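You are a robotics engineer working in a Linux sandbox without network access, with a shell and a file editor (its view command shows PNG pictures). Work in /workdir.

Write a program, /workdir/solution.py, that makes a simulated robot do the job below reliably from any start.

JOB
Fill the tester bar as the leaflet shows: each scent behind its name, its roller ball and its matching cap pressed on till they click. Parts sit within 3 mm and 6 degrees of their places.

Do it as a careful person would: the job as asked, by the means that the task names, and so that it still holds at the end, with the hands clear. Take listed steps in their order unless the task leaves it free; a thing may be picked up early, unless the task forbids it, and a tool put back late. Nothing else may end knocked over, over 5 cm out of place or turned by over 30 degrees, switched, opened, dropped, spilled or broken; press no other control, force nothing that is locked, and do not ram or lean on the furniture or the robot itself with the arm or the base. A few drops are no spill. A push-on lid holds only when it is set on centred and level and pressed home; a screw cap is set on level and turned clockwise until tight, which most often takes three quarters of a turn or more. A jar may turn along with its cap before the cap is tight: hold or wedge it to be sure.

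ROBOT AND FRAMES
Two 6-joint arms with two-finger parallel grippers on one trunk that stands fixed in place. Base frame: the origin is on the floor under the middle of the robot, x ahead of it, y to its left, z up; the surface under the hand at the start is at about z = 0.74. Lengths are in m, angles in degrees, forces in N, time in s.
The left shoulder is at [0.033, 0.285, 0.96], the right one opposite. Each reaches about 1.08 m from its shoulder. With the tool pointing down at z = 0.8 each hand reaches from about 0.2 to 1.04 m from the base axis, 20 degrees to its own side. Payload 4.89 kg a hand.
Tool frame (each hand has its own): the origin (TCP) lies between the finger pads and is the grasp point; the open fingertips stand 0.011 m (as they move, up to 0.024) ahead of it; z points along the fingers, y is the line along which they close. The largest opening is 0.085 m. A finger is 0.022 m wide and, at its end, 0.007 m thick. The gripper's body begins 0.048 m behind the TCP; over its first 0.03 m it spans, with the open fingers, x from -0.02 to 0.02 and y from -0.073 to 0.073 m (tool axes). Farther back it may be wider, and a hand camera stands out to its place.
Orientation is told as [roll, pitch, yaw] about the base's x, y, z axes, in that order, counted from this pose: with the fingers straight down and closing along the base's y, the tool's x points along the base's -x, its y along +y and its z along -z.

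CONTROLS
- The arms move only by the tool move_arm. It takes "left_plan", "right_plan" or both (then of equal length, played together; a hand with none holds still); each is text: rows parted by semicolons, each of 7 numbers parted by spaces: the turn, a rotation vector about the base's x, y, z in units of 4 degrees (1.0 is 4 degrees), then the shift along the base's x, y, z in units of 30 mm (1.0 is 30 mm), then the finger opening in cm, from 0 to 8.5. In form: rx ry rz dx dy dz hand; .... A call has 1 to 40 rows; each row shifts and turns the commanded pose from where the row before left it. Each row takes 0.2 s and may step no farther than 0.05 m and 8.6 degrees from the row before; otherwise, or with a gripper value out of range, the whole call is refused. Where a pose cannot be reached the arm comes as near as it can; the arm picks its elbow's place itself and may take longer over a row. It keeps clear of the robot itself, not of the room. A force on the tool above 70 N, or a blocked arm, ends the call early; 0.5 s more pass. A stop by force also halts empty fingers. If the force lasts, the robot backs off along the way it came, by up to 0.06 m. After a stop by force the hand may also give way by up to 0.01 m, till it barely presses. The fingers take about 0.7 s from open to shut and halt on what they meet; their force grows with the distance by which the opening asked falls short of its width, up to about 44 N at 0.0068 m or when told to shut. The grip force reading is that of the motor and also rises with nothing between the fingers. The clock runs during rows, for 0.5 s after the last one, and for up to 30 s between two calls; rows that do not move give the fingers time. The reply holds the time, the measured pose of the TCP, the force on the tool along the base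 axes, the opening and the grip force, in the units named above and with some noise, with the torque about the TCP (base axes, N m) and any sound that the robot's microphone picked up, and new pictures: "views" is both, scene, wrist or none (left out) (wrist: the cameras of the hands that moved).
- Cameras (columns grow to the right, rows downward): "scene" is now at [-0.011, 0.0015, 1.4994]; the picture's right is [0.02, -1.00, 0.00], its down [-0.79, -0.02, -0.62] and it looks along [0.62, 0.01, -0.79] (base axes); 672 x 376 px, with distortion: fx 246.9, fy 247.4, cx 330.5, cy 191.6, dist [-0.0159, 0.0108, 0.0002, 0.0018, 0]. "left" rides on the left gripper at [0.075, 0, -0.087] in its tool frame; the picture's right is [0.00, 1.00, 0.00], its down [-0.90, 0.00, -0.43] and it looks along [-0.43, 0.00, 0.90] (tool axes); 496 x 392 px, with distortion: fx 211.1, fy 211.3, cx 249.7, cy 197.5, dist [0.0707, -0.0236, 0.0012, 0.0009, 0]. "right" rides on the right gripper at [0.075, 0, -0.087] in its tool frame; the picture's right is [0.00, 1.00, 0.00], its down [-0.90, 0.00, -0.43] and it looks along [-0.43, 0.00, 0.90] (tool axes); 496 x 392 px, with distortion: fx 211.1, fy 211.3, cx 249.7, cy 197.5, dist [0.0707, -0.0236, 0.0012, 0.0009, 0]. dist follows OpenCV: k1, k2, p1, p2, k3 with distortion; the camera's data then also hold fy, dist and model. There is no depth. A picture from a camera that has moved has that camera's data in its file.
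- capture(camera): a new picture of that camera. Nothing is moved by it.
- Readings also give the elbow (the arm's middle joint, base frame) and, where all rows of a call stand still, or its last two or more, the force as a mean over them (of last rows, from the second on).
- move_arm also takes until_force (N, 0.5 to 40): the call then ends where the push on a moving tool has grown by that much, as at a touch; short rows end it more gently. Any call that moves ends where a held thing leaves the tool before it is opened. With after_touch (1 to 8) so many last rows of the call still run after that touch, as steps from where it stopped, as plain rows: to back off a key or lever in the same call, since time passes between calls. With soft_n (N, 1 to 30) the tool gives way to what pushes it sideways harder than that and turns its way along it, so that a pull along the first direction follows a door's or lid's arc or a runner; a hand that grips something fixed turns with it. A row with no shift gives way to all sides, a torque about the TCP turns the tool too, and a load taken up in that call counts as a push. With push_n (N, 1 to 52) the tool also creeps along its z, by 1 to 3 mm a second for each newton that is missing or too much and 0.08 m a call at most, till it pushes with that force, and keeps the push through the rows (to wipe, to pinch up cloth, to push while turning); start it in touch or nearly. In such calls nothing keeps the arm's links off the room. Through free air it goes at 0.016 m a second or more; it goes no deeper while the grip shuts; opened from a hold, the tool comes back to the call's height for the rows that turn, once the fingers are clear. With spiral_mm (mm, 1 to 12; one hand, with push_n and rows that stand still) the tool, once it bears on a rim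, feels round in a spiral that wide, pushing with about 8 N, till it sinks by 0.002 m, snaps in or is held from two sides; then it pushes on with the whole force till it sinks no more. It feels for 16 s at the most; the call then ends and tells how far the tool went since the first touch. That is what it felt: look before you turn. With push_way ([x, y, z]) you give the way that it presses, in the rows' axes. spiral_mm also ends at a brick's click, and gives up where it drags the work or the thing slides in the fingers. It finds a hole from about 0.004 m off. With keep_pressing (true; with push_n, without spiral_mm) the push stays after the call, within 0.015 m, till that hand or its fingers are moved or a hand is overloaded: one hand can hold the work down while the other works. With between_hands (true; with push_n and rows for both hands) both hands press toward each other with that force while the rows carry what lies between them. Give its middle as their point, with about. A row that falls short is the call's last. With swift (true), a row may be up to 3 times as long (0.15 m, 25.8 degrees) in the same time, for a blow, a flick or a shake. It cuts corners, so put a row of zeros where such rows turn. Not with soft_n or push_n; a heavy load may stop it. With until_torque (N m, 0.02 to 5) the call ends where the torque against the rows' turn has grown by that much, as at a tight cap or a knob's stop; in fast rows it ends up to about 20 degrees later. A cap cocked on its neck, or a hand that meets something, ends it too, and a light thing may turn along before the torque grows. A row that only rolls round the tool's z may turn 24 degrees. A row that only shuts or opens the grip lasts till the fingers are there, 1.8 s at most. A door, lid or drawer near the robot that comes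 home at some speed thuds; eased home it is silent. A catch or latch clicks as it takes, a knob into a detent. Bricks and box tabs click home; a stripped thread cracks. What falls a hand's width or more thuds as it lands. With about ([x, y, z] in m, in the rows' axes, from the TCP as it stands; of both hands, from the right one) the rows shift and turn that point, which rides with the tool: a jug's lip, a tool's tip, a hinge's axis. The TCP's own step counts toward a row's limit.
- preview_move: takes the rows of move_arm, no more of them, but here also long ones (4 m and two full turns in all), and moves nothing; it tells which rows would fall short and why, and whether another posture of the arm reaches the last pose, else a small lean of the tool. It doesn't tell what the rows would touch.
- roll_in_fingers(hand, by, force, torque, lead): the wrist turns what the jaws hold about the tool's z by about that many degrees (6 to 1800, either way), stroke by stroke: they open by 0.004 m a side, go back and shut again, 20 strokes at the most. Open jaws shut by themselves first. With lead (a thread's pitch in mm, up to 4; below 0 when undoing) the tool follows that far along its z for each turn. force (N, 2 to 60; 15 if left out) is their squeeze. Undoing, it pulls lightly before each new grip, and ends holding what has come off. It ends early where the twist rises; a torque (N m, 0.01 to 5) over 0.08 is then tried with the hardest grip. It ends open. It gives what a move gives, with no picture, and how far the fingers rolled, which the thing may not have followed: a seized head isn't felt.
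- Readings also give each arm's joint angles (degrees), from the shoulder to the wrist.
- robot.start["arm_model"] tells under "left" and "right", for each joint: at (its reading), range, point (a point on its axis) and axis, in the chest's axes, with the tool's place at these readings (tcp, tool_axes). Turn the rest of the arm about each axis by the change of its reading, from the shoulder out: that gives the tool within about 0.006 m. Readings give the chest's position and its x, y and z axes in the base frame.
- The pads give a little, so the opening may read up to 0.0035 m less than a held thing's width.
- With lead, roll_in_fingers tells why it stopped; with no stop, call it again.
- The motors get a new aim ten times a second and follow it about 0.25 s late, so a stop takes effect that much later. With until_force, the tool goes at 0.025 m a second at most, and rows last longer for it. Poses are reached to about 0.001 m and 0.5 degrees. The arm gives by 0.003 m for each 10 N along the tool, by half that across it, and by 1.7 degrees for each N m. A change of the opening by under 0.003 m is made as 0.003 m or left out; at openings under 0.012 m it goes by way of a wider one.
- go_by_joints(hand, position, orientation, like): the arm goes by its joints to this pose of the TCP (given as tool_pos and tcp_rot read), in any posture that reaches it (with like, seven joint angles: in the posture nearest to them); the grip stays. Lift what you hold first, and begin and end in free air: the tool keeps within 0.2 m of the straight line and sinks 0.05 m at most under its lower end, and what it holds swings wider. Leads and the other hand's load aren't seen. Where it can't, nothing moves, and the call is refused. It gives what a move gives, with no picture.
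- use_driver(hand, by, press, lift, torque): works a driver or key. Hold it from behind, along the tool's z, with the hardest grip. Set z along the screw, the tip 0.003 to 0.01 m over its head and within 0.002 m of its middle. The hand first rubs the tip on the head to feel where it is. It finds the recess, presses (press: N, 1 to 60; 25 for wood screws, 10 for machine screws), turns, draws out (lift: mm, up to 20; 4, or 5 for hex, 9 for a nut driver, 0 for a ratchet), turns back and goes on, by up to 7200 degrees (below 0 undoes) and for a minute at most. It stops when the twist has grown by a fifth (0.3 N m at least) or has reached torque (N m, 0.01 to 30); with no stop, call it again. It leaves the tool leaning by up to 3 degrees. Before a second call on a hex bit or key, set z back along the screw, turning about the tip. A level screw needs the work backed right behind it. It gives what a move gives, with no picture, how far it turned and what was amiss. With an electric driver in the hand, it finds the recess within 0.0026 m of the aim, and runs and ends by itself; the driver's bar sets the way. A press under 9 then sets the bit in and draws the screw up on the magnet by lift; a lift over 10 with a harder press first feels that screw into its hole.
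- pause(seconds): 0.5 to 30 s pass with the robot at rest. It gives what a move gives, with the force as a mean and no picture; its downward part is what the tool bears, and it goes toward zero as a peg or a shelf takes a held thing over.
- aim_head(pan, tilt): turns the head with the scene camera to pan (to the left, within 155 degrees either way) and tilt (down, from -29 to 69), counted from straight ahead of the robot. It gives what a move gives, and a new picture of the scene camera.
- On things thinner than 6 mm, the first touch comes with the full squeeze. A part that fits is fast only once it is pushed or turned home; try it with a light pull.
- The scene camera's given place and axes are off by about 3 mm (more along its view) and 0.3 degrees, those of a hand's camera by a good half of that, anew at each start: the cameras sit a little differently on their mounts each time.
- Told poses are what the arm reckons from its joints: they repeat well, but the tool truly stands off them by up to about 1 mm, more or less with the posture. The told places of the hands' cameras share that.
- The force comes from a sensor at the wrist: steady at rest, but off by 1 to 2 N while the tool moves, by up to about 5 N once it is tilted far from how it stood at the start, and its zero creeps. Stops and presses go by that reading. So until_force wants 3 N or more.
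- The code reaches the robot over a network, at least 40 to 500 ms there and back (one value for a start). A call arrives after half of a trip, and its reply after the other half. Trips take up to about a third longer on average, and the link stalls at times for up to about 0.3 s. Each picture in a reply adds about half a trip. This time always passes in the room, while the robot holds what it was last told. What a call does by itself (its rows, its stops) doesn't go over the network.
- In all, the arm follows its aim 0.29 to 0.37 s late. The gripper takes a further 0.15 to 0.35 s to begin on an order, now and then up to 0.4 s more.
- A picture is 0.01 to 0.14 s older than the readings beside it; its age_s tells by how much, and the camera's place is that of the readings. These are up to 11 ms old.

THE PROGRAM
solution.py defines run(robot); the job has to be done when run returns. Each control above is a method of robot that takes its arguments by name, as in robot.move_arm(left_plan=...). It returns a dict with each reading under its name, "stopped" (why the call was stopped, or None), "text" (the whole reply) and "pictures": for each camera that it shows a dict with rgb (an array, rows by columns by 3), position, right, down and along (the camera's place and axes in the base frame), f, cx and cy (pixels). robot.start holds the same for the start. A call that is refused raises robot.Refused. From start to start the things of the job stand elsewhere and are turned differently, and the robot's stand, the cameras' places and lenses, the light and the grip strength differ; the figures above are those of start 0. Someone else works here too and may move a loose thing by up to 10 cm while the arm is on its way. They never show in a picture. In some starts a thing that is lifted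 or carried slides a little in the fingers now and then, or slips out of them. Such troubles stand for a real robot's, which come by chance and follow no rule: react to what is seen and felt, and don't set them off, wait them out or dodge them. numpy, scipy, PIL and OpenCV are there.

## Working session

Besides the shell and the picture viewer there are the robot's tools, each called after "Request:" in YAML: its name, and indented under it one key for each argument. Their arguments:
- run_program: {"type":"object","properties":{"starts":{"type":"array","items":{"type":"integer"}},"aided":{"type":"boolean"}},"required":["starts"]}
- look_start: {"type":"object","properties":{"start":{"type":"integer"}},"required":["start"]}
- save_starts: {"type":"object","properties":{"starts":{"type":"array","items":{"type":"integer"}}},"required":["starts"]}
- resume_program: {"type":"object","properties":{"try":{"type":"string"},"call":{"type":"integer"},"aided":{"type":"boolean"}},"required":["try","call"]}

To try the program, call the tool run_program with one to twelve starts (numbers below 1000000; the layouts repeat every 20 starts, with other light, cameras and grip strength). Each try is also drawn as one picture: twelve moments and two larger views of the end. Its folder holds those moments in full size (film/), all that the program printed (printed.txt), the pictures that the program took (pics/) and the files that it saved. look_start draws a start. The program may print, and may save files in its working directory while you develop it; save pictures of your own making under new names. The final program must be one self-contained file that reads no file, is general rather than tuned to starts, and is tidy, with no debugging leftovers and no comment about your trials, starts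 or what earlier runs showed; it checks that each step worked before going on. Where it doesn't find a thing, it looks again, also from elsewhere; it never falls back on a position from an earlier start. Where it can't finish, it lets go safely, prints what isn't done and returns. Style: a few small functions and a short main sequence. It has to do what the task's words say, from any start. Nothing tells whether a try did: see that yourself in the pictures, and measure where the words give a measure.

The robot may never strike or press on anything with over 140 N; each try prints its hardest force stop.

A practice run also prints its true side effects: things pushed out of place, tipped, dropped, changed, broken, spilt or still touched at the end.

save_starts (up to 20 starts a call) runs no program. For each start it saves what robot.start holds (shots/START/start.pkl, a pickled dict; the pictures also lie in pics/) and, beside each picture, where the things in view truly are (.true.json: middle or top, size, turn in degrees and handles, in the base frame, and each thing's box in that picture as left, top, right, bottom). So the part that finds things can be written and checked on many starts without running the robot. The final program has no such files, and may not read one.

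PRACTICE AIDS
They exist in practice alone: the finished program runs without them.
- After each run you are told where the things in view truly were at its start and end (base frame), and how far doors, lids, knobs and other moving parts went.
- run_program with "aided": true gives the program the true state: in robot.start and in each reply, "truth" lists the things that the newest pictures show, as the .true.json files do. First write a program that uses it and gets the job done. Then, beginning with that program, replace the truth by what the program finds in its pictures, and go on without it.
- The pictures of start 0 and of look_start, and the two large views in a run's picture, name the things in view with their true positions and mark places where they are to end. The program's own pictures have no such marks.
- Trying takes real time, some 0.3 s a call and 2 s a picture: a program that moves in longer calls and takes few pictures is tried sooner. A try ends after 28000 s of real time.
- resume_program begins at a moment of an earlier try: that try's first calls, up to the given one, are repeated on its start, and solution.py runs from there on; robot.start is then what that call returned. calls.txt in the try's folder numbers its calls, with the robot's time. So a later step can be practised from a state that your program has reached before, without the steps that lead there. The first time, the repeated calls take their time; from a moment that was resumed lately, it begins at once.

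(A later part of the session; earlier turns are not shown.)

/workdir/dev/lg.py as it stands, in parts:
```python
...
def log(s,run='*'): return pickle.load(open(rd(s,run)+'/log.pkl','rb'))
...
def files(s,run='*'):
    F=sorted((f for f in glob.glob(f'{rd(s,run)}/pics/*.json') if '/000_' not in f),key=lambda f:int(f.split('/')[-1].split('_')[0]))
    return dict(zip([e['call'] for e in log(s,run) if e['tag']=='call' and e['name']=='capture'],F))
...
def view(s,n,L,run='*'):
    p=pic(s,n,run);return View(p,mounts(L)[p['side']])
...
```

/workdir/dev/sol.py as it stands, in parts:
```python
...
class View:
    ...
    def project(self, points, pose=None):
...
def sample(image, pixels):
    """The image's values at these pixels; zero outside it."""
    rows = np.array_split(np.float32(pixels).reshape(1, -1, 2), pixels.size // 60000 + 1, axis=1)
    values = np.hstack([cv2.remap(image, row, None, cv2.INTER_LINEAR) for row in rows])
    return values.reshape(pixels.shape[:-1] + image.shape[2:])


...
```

Request:
run_program:
  starts: [46,47,48,49,50,51,52,53,54,55,56,57]
  aided: true

```text
start 46: the program did not end by itself; ended at 158 s after 111 calls; force stops 0; side effects: none; picture: runs/011_start46/film.png
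truly, at the start (base frame, m): tester bar middle [0.603, -0.032, 0.757], turned -89.0 degrees; peony tester bottle middle [0.502, 0.173, 0.773], turned 122.0 degrees; rose tester bottle middle [0.45, -0.016, 0.773], turned -114.0 degrees; fern tester bottle middle [0.725, 0.267, 0.773], turned 60.0 degrees; lilac tester bottle middle [0.914, 0.118, 0.773], turned -109.0 degrees; lagoon tester bottle middle [0.654, 0.217, 0.777], turned -96.0 degrees; honey tester bottle middle [0.585, 0.167, 0.773], turned -139.0 degrees; blotter cup middle [0.411, -0.114, 0.784], turned 81.0 degrees; header card middle [0.781, 0.195, 0.809], turned -91.0 degrees; roller ball middle [0.639, -0.295, 0.757], turned -100.0 degrees; tester cap middle [0.74, -0.119, 0.756], turned -105.0 degrees; roller ball middle [0.63, -0.342, 0.757], turned -100.0 degrees; tester cap middle [0.708, 0.017, 0.751], turned -114.0 degrees; roller ball middle [0.594, -0.287, 0.757], turned -100.0 degrees; tester cap middle [0.709, 0.142, 0.751], turned -58.0 degrees; roller ball middle [0.585, -0.334, 0.757], turned -100.0 degrees
truly, at the end (base frame, m): tester bar middle [0.603, -0.032, 0.757], turned -89.0 degrees; peony tester bottle middle [0.598, 0.1, 0.783], turned 123.0 degrees; rose tester bottle middle [0.45, -0.016, 0.773], turned -114.0 degrees; fern tester bottle middle [0.725, 0.267, 0.773], turned 60.0 degrees; lilac tester bottle middle [0.914, 0.118, 0.773], turned -109.0 degrees; lagoon tester bottle middle [0.654, 0.217, 0.777], turned -96.0 degrees; honey tester bottle middle [0.585, 0.167, 0.773], turned -139.0 degrees; blotter cup middle [0.411, -0.114, 0.784], turned 81.0 degrees; header card middle [0.781, 0.195, 0.809], turned -91.0 degrees; roller ball middle [0.639, -0.295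, 0.757], turned -100.0 degrees; tester cap middle [0.74, -0.119, 0.756], turned -105.0 degrees; roller ball middle [0.63, -0.342, 0.757], turned -100.0 degrees; tester cap middle [0.708, 0.017, 0.751], turned -114.0 degrees; roller ball middle [0.594, -0.287, 0.757], turned -100.0 degrees; tester cap middle [0.709, 0.142, 0.751], turned -58.0 degrees; roller ball middle [0.585, -0.334, 0.757], turned -100.0 degrees

start 47: the program did not end by itself; ended at 137 s after 103 calls; force stops 0; side effects: none; picture: runs/011_start47/film.png
truly, at the start (base frame, m): tester bar middle [0.6, -0.065, 0.757], turned -90.0 degrees; peony tester bottle middle [0.74, -0.039, 0.773], turned -117.0 degrees; rose tester bottle middle [0.475, -0.006, 0.773], turned 165.0 degrees; fern tester bottle middle [0.437, -0.087, 0.773], turned -159.0 degrees; lilac tester bottle middle [0.852, 0.132, 0.773], turned 18.0 degrees; lagoon tester bottle middle [0.736, 0.016, 0.773], turned -163.0 degrees; honey tester bottle middle [0.431, 0.21, 0.773], turned 6.0 degrees; blotter cup middle [0.776, -0.3, 0.784], turned 27.0 degrees; header card middle [0.761, 0.141, 0.809], turned -87.0 degrees; roller ball middle [0.674, -0.296, 0.757], turned -65.0 degrees; tester cap middle [0.754, -0.132, 0.751], turned -9.0 degrees; roller ball middle [0.695, -0.339, 0.757], turned -65.0 degrees; tester cap middle [0.7, -0.052, 0.756], turned -95.0 degrees; roller ball middle [0.633, -0.315, 0.757], turned -65.0 degrees; tester cap middle [0.679, 0.063, 0.756], turned -81.0 degrees; roller ball middle [0.653, -0.358, 0.757], turned -65.0 degrees
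truly, at the end (base frame, m): tester bar middle [0.6, -0.065, 0.757], turned -90.0 degrees; peony tester bottle middle [0.74, -0.039, 0.773], turned -117.0 degrees; rose tester bottle middle [0.475, -0.006, 0.773], turned 165.0 degrees; fern tester bottle middle [0.437, -0.087, 0.773], turned -159.0 degrees; lagoon tester bottle middle [0.736, 0.016, 0.773], turned -163.0 degrees; honey tester bottle middle [0.431, 0.21, 0.773], turned 6.0 degrees; blotter cup middle [0.776, -0.3, 0.784], turned 27.0 degrees; header card middle [0.761, 0.141, 0.809], turned -87.0 degrees; roller ball middle [0.674, -0.296, 0.757], turned -65.0 degrees; tester cap middle [0.754, -0.132, 0.751], turned -9.0 degrees; roller ball middle [0.695, -0.339, 0.757], turned -65.0 degrees; tester cap middle [0.7, -0.052, 0.756], turned -95.0 degrees; roller ball middle [0.633, -0.315, 0.757], turned -65.0 degrees; tester cap middle [0.679, 0.063, 0.756], turned -81.0 degrees; roller ball middle [0.653, -0.358, 0.757], turned -65.0 degrees; tester cap middle [0.722, -0.215, 0.756], turned -55.0 degrees

start 48: the program ran to its end; ended at 1805 s after 1041 calls; force stops 0; side effects: none; picture: runs/011_start48/film.png
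truly, at the start (base frame, m): tester bar middle [0.605, 0.002, 0.757], turned -90.0 degrees; peony tester bottle middle [0.772, 0.008, 0.773], turned -162.0 degrees; rose tester bottle middle [0.71, 0.198, 0.773], turned 17.0 degrees; fern tester bottle middle [0.851, 0.239, 0.773], turned 63.0 degrees; lilac tester bottle middle [0.927, 0.155, 0.773], turned -141.0 degrees; lagoon tester bottle middle [0.373, 0.147, 0.773], turned 106.0 degrees; honey tester bottle middle [0.479, -0.013, 0.773], turned 26.0 degrees; blotter cup middle [0.747, -0.147, 0.784], turned 107.0 degrees; header card middle [0.763, 0.186, 0.809], turned -90.0 degrees; roller ball middle [0.601, -0.233, 0.757], turned -68.0 degrees; tester cap middle [0.758, -0.055, 0.756], turned -115.0 degrees; roller ball middle [0.619, -0.278, 0.757], turned -68.0 degrees; tester cap middle [0.699, 0.023, 0.756], turned -106.0 degrees; roller ball middle [0.559, -0.251, 0.757], turned -68.0 degrees; tester cap middle [0.706, 0.136, 0.751], turned -133.0 degrees; roller ball middle [0.576, -0.295, 0.757], turned -68.0 degrees
truly, at the end (base frame, m): tester bar middle [0.605, 0.002, 0.757], turned -90.0 degrees; peony tester bottle middle [0.601, 0.134, 0.783], turned -163.0 degrees; rose tester bottle middle [0.601, 0.089, 0.783], turned -59.0 degrees; fern tester bottle middle [0.601, 0.046, 0.783], turned -162.0 degrees; lilac tester bottle middle [0.601, 0.002, 0.783], turned 10.0 degrees; lagoon tester bottle middle [0.601, -0.042, 0.783], turned -177.0 degrees; honey tester bottle middle [0.601, -0.087, 0.783], turned -49.0 degrees; blotter cup middle [0.607, -0.132, 0.795], turned 33.0 degrees; header card middle [0.641, 0.024, 0.815], turned -90.0 degrees; tester cap middle [0.601, 0.134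, 0.822], turned -145.0 degrees; tester cap middle [0.601, 0.089, 0.822], turned 14.0 degrees; tester cap middle [0.601, 0.046, 0.822], turned 78.0 degrees; tester cap middle [0.601, 0.002, 0.822], turned -153.0 degrees; roller ball middle [0.446, -0.101, 0.747], turned 23.0 degrees; tester cap middle [0.601, -0.042, 0.822], turned -8.0 degrees; tester cap middle [0.755, 0.054, 0.756], turned -77.0 degrees
246 rose roller ball: stopped in row 5 (left hand): the held thing left the tool; the commanded pose is now the measured one
488 honey roller ball: it is not where it was
596 honey roller ball: it is not where it was
670 honey roller ball: it is not to be seen
751 honey roller ball: it is not where it was
1039 inspect peony cap True [ 0.  -0.2 -0. ]
1039 inspect rose cap True [ 0.2 -0.5 -0. ]
1039 inspect fern cap True [-0.  -0.3  0. ]
1039 inspect lilac cap True [-0.4 -0.1 -0. ]
1039 inspect lagoon cap True [-0.6  0.1 -0. ]
1039 inspect blotter cup True [-0.4 -0.8  0. ]
1039 inspect header card True [ 0.9  0.1 -0. ]
1041 Not done: honey roller ball, honey cap

start 49: the program ran to its end; ended at 1386 s after 675 calls; force stops 0; side effects: none; picture: runs/011_start49/film.png
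truly, at the start (base frame, m): tester bar middle [0.609, -0.035, 0.757], turned -89.0 degrees; peony tester bottle middle [0.449, -0.006, 0.773], turned -138.0 degrees; rose tester bottle middle [0.346, 0.18, 0.773], turned -9.0 degrees; fern tester bottle middle [0.77, -0.056, 0.773], turned 119.0 degrees; lilac tester bottle middle [0.408, 0.167, 0.773], turned 89.0 degrees; lagoon tester bottle middle [0.778, 0.0, 0.773], turned -65.0 degrees; honey tester bottle middle [0.468, 0.101, 0.773], turned -54.0 degrees; blotter cup middle [0.487, -0.351, 0.784], turned 53.0 degrees; header card middle [0.783, 0.208, 0.809], turned -87.0 degrees; roller ball middle [0.688, -0.279, 0.757], turned -102.0 degrees; tester cap middle [0.723, -0.096, 0.756], turned -88.0 degrees; roller ball middle [0.678, -0.326, 0.757], turned -102.0 degrees; tester cap middle [0.715, 0.025, 0.756], turned -85.0 degrees; roller ball middle [0.643, -0.269, 0.757], turned -102.0 degrees; tester cap middle [0.719, 0.271, 0.751], turned 76.0 degrees; roller ball middle [0.633, -0.316, 0.757], turned -102.0 degrees
truly, at the end (base frame, m): tester bar middle [0.61, -0.035, 0.757], turned -89.0 degrees; peony tester bottle middle [0.603, 0.097, 0.783], turned -137.0 degrees; rose tester bottle middle [0.604, 0.053, 0.783], turned -84.0 degrees; fern tester bottle middle [0.605, 0.009, 0.783], turned 1.0 degrees; lilac tester bottle middle [0.606, -0.035, 0.783], turned 15.0 degrees; lagoon tester bottle middle [0.607, -0.079, 0.783], turned -140.0 degrees; honey tester bottle middle [0.607, -0.123, 0.783], turned -128.0 degrees; blotter cup middle [0.614, -0.168, 0.795], turned -20.0 degrees; header card middle [0.645, -0.012, 0.815], turned -89.0 degrees; tester cap middle [0.603, 0.097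, 0.822], turned 122.0 degrees; tester cap middle [0.604, 0.053, 0.822], turned -158.0 degrees; tester cap middle [0.605, 0.009, 0.822], turned 82.0 degrees; tester cap middle [0.606, -0.035, 0.822], turned -153.0 degrees; tester cap middle [0.607, -0.079, 0.822], turned 172.0 degrees; tester cap middle [0.607, -0.123, 0.822], turned -168.0 degrees; rose box middle [0.615, 0.625, 0.777], turned -90.0 degrees
337 honey roller ball: it is not where it was
673 inspect peony cap True [-0.5 -0.2 -0. ]
673 inspect rose cap True [-0.4  0.2 -0. ]
673 inspect fern cap True [-0.3 -0.   0. ]
673 inspect lilac cap True [-0.3  0.2 -0. ]
673 inspect lagoon cap True [ 0.1  0.2 -0. ]
673 inspect honey cap True [-0.3  0.  -0. ]
673 inspect blotter cup True [ 0.9 -0.8 -0. ]
673 inspect header card True [0.2 0.7 0.1]
675 The tester bar is filled.

start 50: the program ran to its end; ended at 1308 s after 638 calls; force stops 0; side effects: none; picture: runs/011_start50/film.png
truly, at the start (base frame, m): tester bar middle [0.6, -0.015, 0.757], turned -90.0 degrees; peony tester bottle middle [0.756, -0.156, 0.773], turned 12.0 degrees; rose tester bottle middle [0.427, 0.071, 0.773], turned -151.0 degrees; fern tester bottle middle [0.416, 0.018, 0.773], turned -137.0 degrees; lilac tester bottle middle [0.711, 0.233, 0.773], turned 17.0 degrees; lagoon tester bottle middle [0.836, 0.146, 0.773], turned 125.0 degrees; honey tester bottle middle [0.716, 0.165, 0.773], turned 55.0 degrees; blotter cup middle [0.353, -0.198, 0.784], turned -152.0 degrees; header card middle [0.762, 0.185, 0.809], turned -90.0 degrees; roller ball middle [0.705, -0.264, 0.757], turned -74.0 degrees; tester cap middle [0.714, -0.124, 0.756], turned -101.0 degrees; roller ball middle [0.719, -0.31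, 0.757], turned -74.0 degrees; tester cap middle [0.732, 0.016, 0.756], turned -84.0 degrees; roller ball middle [0.661, -0.277, 0.757], turned -74.0 degrees; tester cap middle [0.705, 0.112, 0.756], turned -81.0 degrees; roller ball middle [0.675, -0.323, 0.757], turned -74.0 degrees
truly, at the end (base frame, m): tester bar middle [0.6, -0.015, 0.757], turned -90.0 degrees; peony tester bottle middle [0.597, 0.117, 0.783], turned 12.0 degrees; rose tester bottle middle [0.596, 0.073, 0.783], turned 89.0 degrees; fern tester bottle middle [0.596, 0.029, 0.783], turned -61.0 degrees; lilac tester bottle middle [0.596, -0.015, 0.783], turned -58.0 degrees; lagoon tester bottle middle [0.596, -0.059, 0.783], turned -161.0 degrees; honey tester bottle middle [0.596, -0.103, 0.783], turned -20.0 degrees; blotter cup middle [0.602, -0.149, 0.795], turned 134.0 degrees; header card middle [0.634, 0.007, 0.815], turned -90.0 degrees; tester cap middle [0.597, 0.117, 0.822], turned -177.0 degrees; tester cap middle [0.596, 0.073, 0.822], turned -24.0 degrees; tester cap middle [0.596, 0.029, 0.822], turned -50.0 degrees; tester cap middle [0.596, -0.015, 0.822], turned 102.0 degrees; tester cap middle [0.596, -0.059, 0.822], turned -179.0 degrees; tester cap middle [0.596, -0.103, 0.822], turned 93.0 degrees; rose box middle [0.615, 0.625, 0.777], turned -90.0 degrees
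636 inspect peony cap True [ 0.1  0.1 -0. ]
636 inspect rose cap True [-0.2  0.3 -0. ]
636 inspect fern cap True [-0.5  0.1  0. ]
636 inspect lilac cap True [-0.1  0.1 -0. ]
636 inspect lagoon cap True [-0.4  0.6  0. ]
636 inspect honey cap True [-0.2  0.2  0. ]
636 inspect blotter cup True [ 0.7 -1.4  0. ]
636 inspect header card True [-3.4 -0.3  0. ]
638 The tester bar is filled.

start 51: the simulator could not run this start; take another

start 52: the program ran to its end; ended at 1304 s after 602 calls; force stops 0; side effects: none; picture: runs/011_start52/film.png
truly, at the start (base frame, m): tester bar middle [0.59, -0.032, 0.757], turned -94.0 degrees; peony tester bottle middle [0.764, -0.091, 0.773], turned -156.0 degrees; rose tester bottle middle [0.493, -0.057, 0.773], turned 8.0 degrees; fern tester bottle middle [0.425, 0.166, 0.773], turned 71.0 degrees; lilac tester bottle middle [0.435, 0.226, 0.773], turned -137.0 degrees; lagoon tester bottle middle [0.46, 0.274, 0.773], turned 110.0 degrees; honey tester bottle middle [0.471, 0.182, 0.773], turned -105.0 degrees; blotter cup middle [0.766, -0.016, 0.784], turned -123.0 degrees; header card middle [0.814, 0.171, 0.809], turned -111.0 degrees; roller ball middle [0.622, -0.25, 0.757], turned -89.0 degrees; tester cap middle [0.719, -0.093, 0.756], turned -107.0 degrees; roller ball middle [0.623, -0.298, 0.757], turned -89.0 degrees; tester cap middle [0.705, 0.012, 0.756], turned -77.0 degrees; roller ball middle [0.576, -0.251, 0.757], turned -89.0 degrees; tester cap middle [0.685, 0.153, 0.751], turned 10.0 degrees; roller ball middle [0.577, -0.299, 0.757], turned -89.0 degrees
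truly, at the end (base frame, m): tester bar middle [0.59, -0.031, 0.757], turned -94.0 degrees; peony tester bottle middle [0.595, 0.101, 0.783], turned 140.0 degrees; rose tester bottle middle [0.592, 0.057, 0.783], turned 78.0 degrees; fern tester bottle middle [0.589, 0.013, 0.783], turned 103.0 degrees; lilac tester bottle middle [0.586, -0.031, 0.783], turned 11.0 degrees; lagoon tester bottle middle [0.583, -0.075, 0.783], turned -179.0 degrees; honey tester bottle middle [0.58, -0.119, 0.783], turned -34.0 degrees; blotter cup middle [0.582, -0.165, 0.795], turned 158.0 degrees; header card middle [0.627, -0.012, 0.815], turned -94.0 degrees; tester cap middle [0.595, 0.101, 0.822], turned -51.0 degrees; tester cap middle [0.592, 0.057, 0.822], turned 55.0 degrees; tester cap middle [0.589, 0.013, 0.822], turned -106.0 degrees; tester cap middle [0.586, -0.031, 0.822], turned -31.0 degrees; tester cap middle [0.583, -0.075, 0.822], turned 13.0 degrees; tester cap middle [0.58, -0.119, 0.822], turned -19.0 degrees; rose box middle [0.615, 0.625, 0.777], turned -90.0 degrees
600 inspect peony cap True [-0.4 -0.1 -0. ]
600 inspect rose cap True [-0.   0.1 -0. ]
600 inspect fern cap True [-0.6  0.1 -0. ]
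600 inspect lilac cap True [-0.3  0.4 -0. ]
600 inspect lagoon cap True [-0.3  0.3 -0. ]
600 inspect honey cap True [-0.2 -0.5 -0. ]
600 inspect blotter cup True [ 1.1 -1.8 -0. ]
600 inspect header card True [ 0.3  0.3 -0. ]
602 The tester bar is filled.

start 53: the program ran to its end; ended at 993 s after 547 calls; force stops 0; side effects: none; picture: runs/011_start53/film.png
truly, at the start (base frame, m): tester bar middle [0.606, -0.003, 0.757], turned -88.0 degrees; peony tester bottle middle [0.742, -0.072, 0.773], turned -137.0 degrees; rose tester bottle middle [0.405, 0.091, 0.773], turned 148.0 degrees; fern tester bottle middle [0.471, -0.088, 0.773], turned 26.0 degrees; lilac tester bottle middle [0.497, -0.027, 0.773], turned 146.0 degrees; lagoon tester bottle middle [0.49, 0.137, 0.773], turned 101.0 degrees; honey tester bottle middle [0.458, 0.091, 0.773], turned -63.0 degrees; blotter cup middle [0.758, -0.153, 0.784], turned 74.0 degrees; header card middle [0.747, 0.176, 0.809], turned -91.0 degrees; roller ball middle [0.751, -0.274, 0.757], turned -106.0 degrees; tester cap middle [0.772, -0.027, 0.756], turned -77.0 degrees; roller ball middle [0.738, -0.32, 0.757], turned -106.0 degrees; tester cap middle [0.731, 0.013, 0.756], turned -94.0 degrees; roller ball middle [0.707, -0.261, 0.757], turned -106.0 degrees; tester cap middle [0.686, 0.113, 0.756], turned -88.0 degrees; roller ball middle [0.694, -0.307, 0.757], turned -106.0 degrees
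truly, at the end (base frame, m): tester bar middle [0.606, -0.003, 0.757], turned -88.0 degrees; peony tester bottle middle [0.598, 0.129, 0.783], turned -90.0 degrees; rose tester bottle middle [0.6, 0.085, 0.783], turned 74.0 degrees; fern tester bottle middle [0.601, 0.041, 0.783], turned -77.0 degrees; lilac tester bottle middle [0.602, -0.003, 0.783], turned 73.0 degrees; lagoon tester bottle middle [0.604, -0.047, 0.783], turned -4.0 degrees; honey tester bottle middle [0.605, -0.091, 0.783], turned -140.0 degrees; blotter cup middle [0.612, -0.137, 0.795], turned 2.0 degrees; header card middle [0.644, 0.02, 0.815], turned -88.0 degrees; tester cap middle [0.598, 0.129, 0.822], turned -135.0 degrees; tester cap middle [0.6, 0.085, 0.822], turned 162.0 degrees; tester cap middle [0.601, 0.041, 0.822], turned 4.0 degrees; tester cap middle [0.602, -0.003, 0.822], turned -172.0 degrees; tester cap middle [0.604, -0.047, 0.822], turned -150.0 degrees; tester cap middle [0.605, -0.091, 0.822], turned -108.0 degrees; rose box middle [0.615, 0.625, 0.777], turned -90.0 degrees
546 inspect peony cap True [-0.1 -0.2 -0. ]
546 inspect rose cap True [-0.5 -0.  -0. ]
546 inspect fern cap True [-0.2 -0.1  0. ]
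546 inspect lilac cap True [-0.5 -0.1 -0. ]
546 inspect lagoon cap True [-0.3  0.2 -0. ]
546 inspect honey cap True [-0.6  0.2 -0. ]
546 inspect blotter cup True [ 0.8 -0.8  0. ]
546 inspect header card True [ 5.2 -0.1  0.1]
547 Not done: header card

start 54: the program ran to its end; ended at 1794 s after 904 calls; force stops 0; side effects: none; picture: runs/011_start54/film.png
truly, at the start (base frame, m): tester bar middle [0.561, 0.034, 0.757], turned -90.0 degrees; peony tester bottle middle [0.874, 0.235, 0.773], turned -90.0 degrees; rose tester bottle middle [0.475, 0.1, 0.773], turned -166.0 degrees; fern tester bottle middle [0.394, 0.026, 0.773], turned -162.0 degrees; lilac tester bottle middle [0.67, 0.321, 0.773], turned -88.0 degrees; lagoon tester bottle middle [0.372, 0.134, 0.773], turned 3.0 degrees; honey tester bottle middle [0.55, 0.327, 0.773], turned 83.0 degrees; blotter cup middle [0.591, -0.303, 0.784], turned 73.0 degrees; header card middle [0.712, 0.235, 0.809], turned -90.0 degrees; roller ball middle [0.656, -0.174, 0.757], turned -89.0 degrees; tester cap middle [0.709, -0.023, 0.751], turned -78.0 degrees; roller ball middle [0.657, -0.222, 0.757], turned -89.0 degrees; tester cap middle [0.654, -0.038, 0.756], turned -114.0 degrees; roller ball middle [0.61, -0.175, 0.757], turned -89.0 degrees; tester cap middle [0.646, 0.18, 0.756], turned -83.0 degrees; roller ball middle [0.611, -0.223, 0.757], turned -89.0 degrees
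truly, at the end (base frame, m): tester bar middle [0.561, 0.034, 0.757], turned -90.0 degrees; peony tester bottle middle [0.557, 0.166, 0.783], turned -103.0 degrees; rose tester bottle middle [0.557, 0.122, 0.783], turned 119.0 degrees; fern tester bottle middle [0.557, 0.078, 0.783], turned 123.0 degrees; lilac tester bottle middle [0.557, 0.034, 0.783], turned -163.0 degrees; lagoon tester bottle middle [0.558, -0.01, 0.783], turned -71.0 degrees; honey tester bottle middle [0.558, -0.054, 0.783], turned 97.0 degrees; blotter cup middle [0.691, -0.281, 0.757], turned -90.0 degrees; header card middle [0.598, 0.056, 0.815], turned -90.0 degrees; tester cap middle [0.557, 0.166, 0.822], turned 88.0 degrees; tester cap middle [0.557, 0.122, 0.822], turned 172.0 degrees; tester cap middle [0.557, 0.078, 0.822], turned 20.0 degrees; tester cap middle [0.557, 0.034, 0.822], turned -159.0 degrees; tester cap middle [0.558, -0.01, 0.822], turned -160.0 degrees; tester cap middle [0.558, -0.054, 0.822], turned 149.0 degrees; clear cover middle [0.585, 0.447, 0.777], turned 0.0 degrees
564 blotter cup: stopped in row 4 (right hand): the held thing left the tool; the commanded pose is now the measured one
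647 blotter cup: the fingers did not get it
724 blotter cup: it is not where it was
802 blotter cup: it is not where it was
902 inspect peony cap True [ 0.4 -0.2 -0. ]
902 inspect rose cap True [-0.   0.2 -0. ]
902 inspect fern cap True [ 0.2 -0.3 -0. ]
902 inspect lilac cap True [-0.3 -0.4 -0. ]
902 inspect lagoon cap True [-0.2 -0.2 -0. ]
902 inspect honey cap True [ 0.1 -0.  -0. ]
902 inspect header card True [ 0.7 -0.4 -0. ]
904 Not done: blotter cup

start 55: the program ran to its end; ended at 1200 s after 582 calls; force stops 0; side effects: none; picture: runs/011_start55/film.png
truly, at the start (base frame, m): tester bar middle [0.65, -0.065, 0.757], turned -90.0 degrees; peony tester bottle middle [0.76, 0.122, 0.773], turned 117.0 degrees; rose tester bottle middle [0.552, 0.194, 0.773], turned -24.0 degrees; fern tester bottle middle [0.54, 0.007, 0.773], turned 88.0 degrees; lilac tester bottle middle [0.784, 0.237, 0.773], turned -42.0 degrees; lagoon tester bottle middle [0.898, 0.076, 0.773], turned 111.0 degrees; honey tester bottle middle [0.559, 0.099, 0.773], turned -165.0 degrees; blotter cup middle [0.535, -0.071, 0.784], turned 62.0 degrees; header card middle [0.821, 0.114, 0.809], turned -85.0 degrees; roller ball middle [0.631, -0.284, 0.757], turned -78.0 degrees; tester cap middle [0.745, -0.172, 0.756], turned -85.0 degrees; roller ball middle [0.641, -0.331, 0.757], turned -78.0 degrees; tester cap middle [0.735, -0.051, 0.756], turned -99.0 degrees; roller ball middle [0.586, -0.293, 0.757], turned -78.0 degrees; tester cap middle [0.754, 0.058, 0.756], turned -94.0 degrees; roller ball middle [0.596, -0.34, 0.757], turned -78.0 degrees
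truly, at the end (base frame, m): tester bar middle [0.65, -0.065, 0.757], turned -90.0 degrees; peony tester bottle middle [0.646, 0.068, 0.783], turned 118.0 degrees; rose tester bottle middle [0.646, 0.024, 0.783], turned -99.0 degrees; fern tester bottle middle [0.646, -0.021, 0.783], turned 103.0 degrees; lilac tester bottle middle [0.646, -0.064, 0.783], turned -41.0 degrees; lagoon tester bottle middle [0.647, -0.109, 0.783], turned -99.0 degrees; honey tester bottle middle [0.646, -0.153, 0.783], turned 120.0 degrees; blotter cup middle [0.652, -0.199, 0.795], turned -13.0 degrees; header card middle [0.684, -0.043, 0.815], turned -90.0 degrees; tester cap middle [0.646, 0.068, 0.822], turned -160.0 degrees; tester cap middle [0.646, 0.024, 0.822], turned -54.0 degrees; tester cap middle [0.646, -0.021, 0.822], turned -169.0 degrees; tester cap middle [0.646, -0.064, 0.822], turned 103.0 degrees; tester cap middle [0.647, -0.109, 0.822], turned -166.0 degrees; tester cap middle [0.646, -0.153, 0.822], turned -20.0 degrees; rose box middle [0.665, 0.575, 0.777], turned -90.0 degrees
580 inspect peony cap True [-0.2 -0.1 -0. ]
580 inspect rose cap True [-0.1  0.3 -0. ]
580 inspect fern cap True [-0.2 -0.2 -0. ]
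580 inspect lilac cap True [-0.6  0.4 -0. ]
580 inspect lagoon cap True [ 0.2  0.1 -0. ]
580 inspect honey cap True [ 0.1  0.1 -0. ]
580 inspect blotter cup True [ 0.6 -1.4 -0. ]
580 inspect header card True [-4.9  0.1 -0. ]
582 The tester bar is filled.

start 56: the simulator could not run this start; take another

start 57: the program ran to its end; ended at 1096 s after 592 calls; force stops 0; side effects: none; picture: runs/011_start57/film.png
truly, at the start (base frame, m): tester bar middle [0.6, -0.065, 0.757], turned -90.0 degrees; peony tester bottle middle [0.712, 0.193, 0.773], turned -166.0 degrees; rose tester bottle middle [0.753, -0.126, 0.773], turned 146.0 degrees; fern tester bottle middle [0.468, -0.154, 0.773], turned -179.0 degrees; lilac tester bottle middle [0.514, -0.086, 0.773], turned -130.0 degrees; lagoon tester bottle middle [0.489, -0.029, 0.773], turned -108.0 degrees; honey tester bottle middle [0.461, 0.06, 0.773], turned -102.0 degrees; blotter cup middle [0.763, -0.212, 0.784], turned 158.0 degrees; header card middle [0.807, 0.159, 0.809], turned -80.0 degrees; roller ball middle [0.6, -0.29, 0.757], turned -81.0 degrees; tester cap middle [0.742, -0.058, 0.756], turned -92.0 degrees; roller ball middle [0.608, -0.337, 0.757], turned -81.0 degrees; tester cap middle [0.697, -0.037, 0.756], turned -66.0 degrees; roller ball middle [0.554, -0.297, 0.757], turned -81.0 degrees; tester cap middle [0.733, 0.114, 0.751], turned 37.0 degrees; roller ball middle [0.562, -0.345, 0.757], turned -81.0 degrees
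truly, at the end (base frame, m): tester bar middle [0.6, -0.065, 0.757], turned -90.0 degrees; peony tester bottle middle [0.596, 0.067, 0.783], turned -168.0 degrees; rose tester bottle middle [0.596, 0.023, 0.783], turned 116.0 degrees; fern tester bottle middle [0.596, -0.021, 0.783], turned -103.0 degrees; lilac tester bottle middle [0.597, -0.065, 0.783], turned -85.0 degrees; lagoon tester bottle middle [0.596, -0.109, 0.783], turned -34.0 degrees; honey tester bottle middle [0.596, -0.153, 0.783], turned -177.0 degrees; blotter cup middle [0.602, -0.198, 0.795], turned 83.0 degrees; header card middle [0.636, -0.043, 0.815], turned -90.0 degrees; tester cap middle [0.596, 0.067, 0.822], turned -18.0 degrees; tester cap middle [0.596, 0.023, 0.822], turned 23.0 degrees; tester cap middle [0.596, -0.021, 0.822], turned -101.0 degrees; tester cap middle [0.597, -0.065, 0.822], turned 22.0 degrees; tester cap middle [0.596, -0.109, 0.822], turned -16.0 degrees; tester cap middle [0.596, -0.153, 0.822], turned 10.0 degrees; rose box middle [0.615, 0.575, 0.777], turned -90.0 degrees
590 inspect peony cap True [-0.2 -0.1  0. ]
590 inspect rose cap True [-0.2  0.  -0. ]
590 inspect fern cap True [-0.3 -0.1  0. ]
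590 inspect lilac cap True [-0.1 -0.  -0. ]
590 inspect lagoon cap True [-0.1  0.1 -0. ]
590 inspect honey cap True [-0.2 -0.1 -0. ]
590 inspect blotter cup True [ 0.6 -0.1  0. ]
590 inspect header card True [0.3 0.1 0.2]
592 The tester bar is filled.
```

```bash
cd /workdir; ls runs | grep 011; for s in 46 47 51 56; do echo == $s; ls runs/011_start$s; cat runs/011_start$s/printed.txt | tail -5; tail -3 runs/011_start$s/calls.txt | cut -c1-250; done; free -m; nproc; cat /sys/fs/cgroup/memory.max /sys/fs/cgroup/memory.peak /sys/fs/cgroup/memory.events 2>/dev/null; df -h /workdir | tail -1
```

```text
011_start46
011_start47
011_start48
011_start49
011_start50
011_start51
011_start52
011_start53
011_start54
011_start55
011_start56
011_start57
== 46
calls.txt
film
film.png
pics
printed.txt
solution.py
109 151.3 s move_arm
110 156.1 s move_arm
111 157.7 s move_arm
== 47
calls.txt
film
film.png
pics
printed.txt
solution.py
101 133.1 s capture
102 134.2 s move_arm
103 137.3 s move_arm
== 51
pics
printed.txt
solution.py
== 56
pics
printed.txt
solution.py
               total        used        free      shared  buff/cache   available
Mem:            3984         283        3789          13          72        3701
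Swap:              0           0           0
2
/dev/vda        252G  3.2G   78G   4% /tail: cannot open 'runs/011_start51/calls.txt' for reading: No such file or directory
tail: cannot open 'runs/011_start56/calls.txt' for reading: No such file or directory
```

```bash
cd /workdir/dev; python3 lg.py 48 240 248 roller | cut -c1-260; python3 lg.py 54 558 566 cup | cut -c1-260; python3 st2.py 48 49 50 52 53 54 55 57
```

```text
240 mov l t409 [0.5153, -0.2669, 0.9551] [-0.2, 0.1, -45.1] F[0.2, -0.8, -0.3] w0.0257 | [0.576, -0.295, 0.757] y-68 t0
241 mov l t411 [0.5149, -0.2663, 0.8337] [0.2, -0.1, -45.0] F[0.8, -0.1, -0.2] w0.0257 | [0.576, -0.295, 0.757] y-68 t0
242 cap l
   * refit {'ok': np.True_, 'part': 'rose roller ball', 'pose': [0.5148, -0.267, 0.7459, 0.0, 0.0, 1.0], 'n': 2}
243 mov l t413 [0.5146, -0.2681, 0.8243] [0.2, -0.1, -45.0] F[1.3, 0.8, 0.6] w0.0257 | [0.576, -0.295, 0.757] y-68 t0
244 mov l t417 [0.5143, -0.2681, 0.7782] [0.2, -0.1, -45.0] F[0.5, 0.9, 0.0] w0.0257 uf8 | [0.576, -0.295, 0.757] y-68 t0
245 mov l t419 [0.5144, -0.2681, 0.7784] [0.2, -0.1, -45.0] F[0.5, 0.5, 0.2] w0.0133 | [0.576, -0.295, 0.757] y-68 t0
   * pick {'part': 'rose roller ball', 'held': [0.0005, 0.0, 0.0323, 0.0, 0.0, -1.0]}
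246 mov l t420 [0.5139, -0.2678, 0.9543] [0.2, -0.3, -45.0] F[0.1, 0.4, -0.6] w0.0 STOP stopped in row 5 (left hand): the held thing left the tool; the commanded pose is now the measured one | [0.576, -0.295, 0.757] y-68 t0
   * print {'text': 'rose roller ball: stopped in row 5 (left hand): the held thing left the tool; the commanded pose is now the measured one'}
247 mov l t425 [0.416, 0.3274, 1.0007] [-0.1, 0.0, -0.2] F[0.9, -0.4, -0.4] w0.0848 | [0.6, 0.133, 0.82] y-82 t0
248 cap l
558 mov r t1232 [0.5911, -0.3036, 0.9559] [0.3, 0.1, 0.5] F[0.6, -0.1, 1.0] w0.0472 | [0.591, -0.303, 0.784] y73 t0
559 mov r t1234 [0.5899, -0.3022, 0.8493] [-0.2, 0.3, -0.2] F[0.7, -0.8, 1.0] w0.0472 | [0.591, -0.303, 0.784] y73 t0
560 cap r
   * refit {'ok': np.True_, 'part': 'blotter cup', 'pose': [0.5915, -0.3031, 0.7401, 0.0, 0.0, 1.0], 'n': 2}
561 mov r t1236 [0.5908, -0.3035, 0.8405] [0.3, -0.2, -0.2] F[0.7, -0.3, 0.9] w0.0472 | [0.591, -0.303, 0.784] y73 t0
562 mov r t1240 [0.5917, -0.3034, 0.7949] [0.3, -0.2, -0.2] F[0.5, -0.3, 0.8] w0.0472 uf8 | [0.591, -0.303, 0.784] y73 t0
563 mov r t1242 [0.5918, -0.3033, 0.7951] [0.3, -0.3, -0.2] F[0.7, -0.4, 0.8] w0.0337 | [0.591, -0.303, 0.785] y73 t0
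   * pick {'part': 'blotter cup', 'held': [0.0004, 0.0, 0.0548, -0.0, 0.0, -1.0]}
564 mov r t1244 [0.5912, -0.3031, 0.953] [0.3, -0.3, -0.2] F[0.9, -0.5, 1.0] w0.0 STOP stopped in row 4 (right hand): the held thing left the tool; the commanded pose is now the measured one | [0.677, -0.307, 0.757] y-119 t90
   * print {'text': 'blotter cup: stopped in row 4 (right hand): the held thing left the tool; the commanded pose is now the measured one'}
565 mov r t1246 [0.5917, -0.3032, 0.955] [0.3, -0.1, -0.2] F[0.7, -0.3, 0.6] w0.0 | [0.686, -0.292, 0.757] y-118 t90
566 mov r t1248 [0.7953, -0.1995, 1.0005] [-0.1, -0.2, -0.2] F[0.7, 0.5, 0.8] w0.0848 | [0.686, -0.292, 0.757] y-118 t90
48 342 fern roller ball r n 1 True lean 0 ve [-43.3 -17.6   0.3] he [  1.  -88.   15.4] tilt 0 d 1.8 gaps [10. 48.]
48 898 lilac cap r n 4 True lean 0 ve [  81.5 -289.2  -66.5] he [  0.1 -88.5  32.8] tilt 0 d 1.2 gaps [24. 25.]
48 926 lagoon cap r n 1 True lean 0 ve [104.8 -32.4 -66.4] he [ -0.3 -44.8  32.7] tilt 0 d 0.5 gaps [ 6. 21.]
48 1031 header card l n 2 True lean 0 ve [-4.4 -0.3  0. ] he [0.3 0.4 0.6] tilt 0 d 0.6 gaps [ 98. 178.]
49 222 peony roller ball l n 1 True lean 0 ve [-44.4   9.6   1. ] he [-40.3 366.9  78.4] tilt 0 d 1.7 gaps [  8. 134.]
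49 252 rose roller ball r n 1 True lean 0 ve [-45.    9.9   0.9] he [  0.3 -42.9  16.5] tilt 0 d 1.8 gaps [26. 25.]
49 503 lilac cap r n 1 True lean 0 ve [  85.1 -187.8  -66.4] he [  1.8 -86.7  32.6] tilt 0 d 0.9 gaps [18. 25.]
49 528 lagoon cap r n 1 True lean 0 ve [ 92.1  -8.4 -65.9] he [  0.8 -43.4  32.8] tilt 0 d 0.5 gaps [22. 22.]
49 544 honey cap r n 1 True lean 0 ve [113.   -0.1 -65.8] he [  1.5 -87.4  33.5] tilt 0 d 1.7 gaps [16. 21.]
50 208 honey bottle l n 2 True lean 0 ve [-1.4 -0.4  1. ] he [-0.1  1.1  1.3] tilt 1 d 0.8 gaps [12. 22.]
50 225 peony roller ball r n 1 True lean 0 ve [-44.7 -14.    0.4] he [-109.4  379.4   78.5] tilt 0 d 1.2 gaps [ 16. 115.]
50 350 honey roller ball r n 1 True lean 0 ve [  33.8 -278.9  -62.6] he [ -0.3 -44.8  15.8] tilt 0 d 0.4 gaps [95. 25.]
50 460 lagoon cap r n 4 True lean 0 ve [148.3 -93.  -65.4] he [ -0.3 -88.9  33.4] tilt 0 d 1.3 gaps [51. 25.]
50 512 lilac cap r n 1 True lean 0 ve [-165.7  -29.7  -66. ] he [  0.4 -44.9  33.4] tilt 0 d 1.5 gaps [102.  22.]
50 582 honey cap r n 2 True lean 0 ve [-165.3  -30.   -66. ] he [   0.1 -132.9   32.8] tilt 0 d 0.9 gaps [102.  21.]
52 215 peony roller ball l n 1 True lean 0 ve [-47.   -0.2   0.9] he [ 18.2 350.8  77.9] tilt 0 d 1.5 gaps [ 16. 137.]
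52 286 lilac roller ball r n 1 True lean 0 ve [-92.6   0.1   0.8] he [ -3.8 -42.8  16.1] tilt 0 d 1.5 gaps [64. 25.]
52 420 lilac cap r n 1 True lean 0 ve [-1.   1.3  0.3] he [ -7.5 -86.8  33.1] tilt 0 d 1.7 gaps [46. 25.]
52 464 lagoon cap r n 5 True lean 0 ve [ 97.4 -88.4 -65.2] he [ -10.2 -130.7   33.3] tilt 0 d 1.0 gaps [23. 22.]
52 496 honey cap r n 2 True lean 0 ve [ 21.1 -57.    5.2] he [ -13.1 -173.8   32.7] tilt 0 d 0.2 gaps [14. 21.]
53 161 fern bottle l n 3 True lean 0 ve [-0.1 -0.2 -0.6] he [-0.3  0.7 -0.7] tilt 1 d -0.4 gaps [30. 22.]
53 231 peony roller ball r n 1 True lean 0 ve [-43.7  12.3   1.1] he [-108.3  389.4   78.2] tilt 0 d 2.0 gaps [15. 96.]
53 309 lilac roller ball r n 1 True lean 0 ve [-87.9  25.2   1.1] he [  1.7 -44.1  15.4] tilt 0 d 0.6 gaps [69. 25.]
53 458 lilac cap r n 1 True lean 0 ve [  99.4 -208.   -66.3] he [  1.3 -44.5  33. ] tilt 0 d -0.0 gaps [20. 21.]
53 474 lagoon cap r n 1 True lean 0 ve [  96.4 -125.2  -66.4] he [  2.7 -88.5  33.4] tilt 0 d 0.6 gaps [25. 22.]
53 492 honey cap r n 1 True lean -24 ve [ 97.  -18.2 -66.3] he [   4.4 -132.5   32.7] tilt 0 d 0.5 gaps [13. 21.]
54 138 rose bottle l n 3 True lean 0 ve [ 1.  -0.7 -1.3] he [-0.1 -1.2 -1.8] tilt 1 d -1.3 gaps [56. 22.]
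54 226 peony roller ball l n 1 True lean 0 ve [-45.9  -0.9   0.7] he [-52.7 341.   78. ] tilt 0 d 1.5 gaps [ 16. 106.]
54 278 fern roller ball l n 1 True lean 0 ve [-44.6  -1.1   1. ] he [  0.5 -44.1  14.8] tilt 0 d 2.1 gaps [19. 25.]
54 404 lilac cap l n 1 True lean 0 ve [-45.2 -79.    4.4] he [  1.5 -44.1  33.7] tilt 0 d 1.1 gaps [28. 22.]
54 429 lagoon cap l n 1 True lean 0 ve [-10.9  80.2   4.7] he [  1.6 -88.   33.2] tilt 0 d 0.9 gaps [23. 21.]
54 551 honey cap l n 1 True lean 0 ve [-175.6  -78.8  -66. ] he [   2.2 -132.3   33.7] tilt 0 d -3.1 gaps [115.  21.]
55 185 lagoon bottle l n 3 True lean -12 ve [ 1.4 -0.8 -0.4] he [ 0.4  0.8 -0.6] tilt 1 d -0.7 gaps [ 9. 22.]
55 247 rose roller ball r n 1 True lean 0 ve [-54.   37.2   0.6] he [  0.5 -42.7  15.3] tilt 0 d 1.4 gaps [23. 25.]
55 353 honey roller ball r n 1 True lean 0 ve [ -94.1 -240.9  -62.5] he [  0.1 -43.5  15.7] tilt 0 d 0.5 gaps [88. 25.]
55 447 lagoon cap r n 1 True lean 0 ve [111.7 -81.8 -65.2] he [  0.7 -86.9  33.1] tilt 0 d 0.9 gaps [30. 25.]
55 466 honey cap r n 1 True lean 0 ve [112.4  19.4 -66.3] he [   0.7 -131.3   33.1] tilt 0 d 0.8 gaps [14. 21.]
55 529 lilac cap r n 1 True lean 0 ve [-265.4   20.2  -66. ] he [  0.7 -43.1  33.7] tilt 0 d 0.4 gaps [94. 22.]
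57 324 lagoon roller ball r n 1 True lean 0 ve [ 0.5 -0.2  0.5] he [  0.2 -43.6  15.2] tilt 0 d 1.4 gaps [14. 25.]
57 474 honey cap r n 1 True lean 0 ve [-0.3  0.1  0.3] he [  0.1 -43.6  33.2] tilt 0 d 1.4 gaps [24. 21.]
bottle 48 first try 44 leaned 2 ve [ 0.3 -0.2 -0.6] [0.9 0.5 0.6] he [ 0.  -0.1 -0.5] [0.4 0.8 0.8] depth [-2.6 -0.5  1. ] press 0  miss 0.3
roller ball 47 first try 47 leaned 0 ve [-0.1 -0.2  0.8] [0.6 0.6 0.2] he [0.  0.  0.4] [0.4 0.6 0.5] depth [0.  1.6 3.2] press 39 [16. 22. 31.] miss 0.3
cap 47 first try 42 leaned 4 ve [-0.1 -0.4 -0.3] [0.5 0.9 0.4] he [-0.   0.1 -0.1] [0.4 0.6 0.5] depth [-3.1  0.9  2.3] press 32 [16. 23. 29.] miss 0.28
blotter cup 7 first try 7 leaned 0 ve [0.  0.2 0.9] [0.6 1.  0.4] he [0.1 0.4 0.3] [0.4 0.8 0.8] depth [-1.1  0.6  0.9] press 0  miss 0.28
header card 8 first try 7 leaned 0 ve [-2.5 -0.3  0.1] [1.  0.7 0. ] he [-0.1 -0.2  0.2] [0.3 0.5 0.3] depth [-0.3  0.   0.6] press 0  miss 0.28
```

```bash
cd /workdir/dev; dmesg 2>/dev/null | grep -i -E "oom|killed" | tail -5; cat > crop.py <<'E'
from lg import *
def crops(s,calls_,P,r=40,k=4,n=6,L=None):
    L=L or log(s);V=[view(s,c,L) for c in calls_];out=[]
    V=[v for v in V if all(r<a<b-r for a,b in zip(v.project(np.array(P)),(496,392))) and sample(v.clear,v.project(np.array([P])))[0]>.9]
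    for v in sorted(V,key=lambda v:norm(v.pose[:3,3]-P))[:n]:
        x,y=np.int32(v.project(np.array(P)));out.append(cv2.resize(np.uint8(np.clip(v.rgb[y-r:y+r,x-r:x+r][::-1,::-1,::-1]*200,0,255)),None,fx=k,fy=k,interpolation=cv2.INTER_CUBIC))
    while len(out)<n: out.append(np.zeros((2*r*k,2*r*k,3),np.uint8))
    return np.hstack(out)
def scalls(s,k):
    e=[x for x in log(s) if x['tag']=='survey'][k];return [n for n in files(s) if e['first']<n<=e['call']]
if __name__=='__main__':
    a=crops(48,scalls(48,1),(.446,-.101,.747),r=20,k=6);b=crops(54,scalls(54,1),(.686,-.292,.757),r=60,k=2);c=crops(48,scalls(48,0),(.601,-.233,.757),r=20,k=6)
    cv2.imwrite('/tmp/a.png',np.vstack([a,c,b]))
E
python3 crop.py; python3 lg.py 48 484 490 roller | cut -c1-200
```

```text
484 mov l t788 [0.3798, 0.1409, 0.9999] [-0.2, 0.1, 0.0] F[-0.3, -0.2, -0.3] w0.0848 | [0.6, 0.133, 0.82] y-82 t0
485 cap l
   * sight_bar {'ok': True, 'bar': [0.6047, 0.001, 0.7738, 0.0, 0.0, 1.0]}
   * survey {'bar': [0.6047, 0.001, 0.7738, 0.0, 0.0, 1.0]}
   * plan {'part': 'honey roller ball', 'side': 'left', 'grasp': [0.7747, 0.0431, 0.779, 0.0, 0.0, -15.0], 'release': [0.6008, -0.087, 0.8408, 0.0, 0.0, -75.0], 'width': 0.013, 'gaps': [0.0003, 0.0251
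486 mov l t808 [0.7585, -0.0162, 0.9555] [0.6, -0.1, 75.0] F[-0.5, 1.0, -0.3] w0.0848 | [0.601, 0.002, 0.82] y-156 t0
487 mov l t809 [0.7598, -0.0145, 0.9543] [-0.4, 0.1, 74.9] F[0.6, 0.6, -1.0] w0.0848 | [0.601, 0.002, 0.82] y-156 t0
488 cap l
   * refit {'ok': np.False_, 'part': 'honey roller ball', 'pose': [0.7757, 0.0405, 0.746, 0.0, 0.0, 1.0], 'n': 1}
   * print {'text': 'honey roller ball: it is not where it was'}
489 mov l t813 [0.4215, 0.248, 0.9999] [0.1, 0.1, 0.0] F[0.1, -0.3, -1.1] w0.0848 | [0.6, 0.133, 0.82] y-82 t0
490 cap l
```

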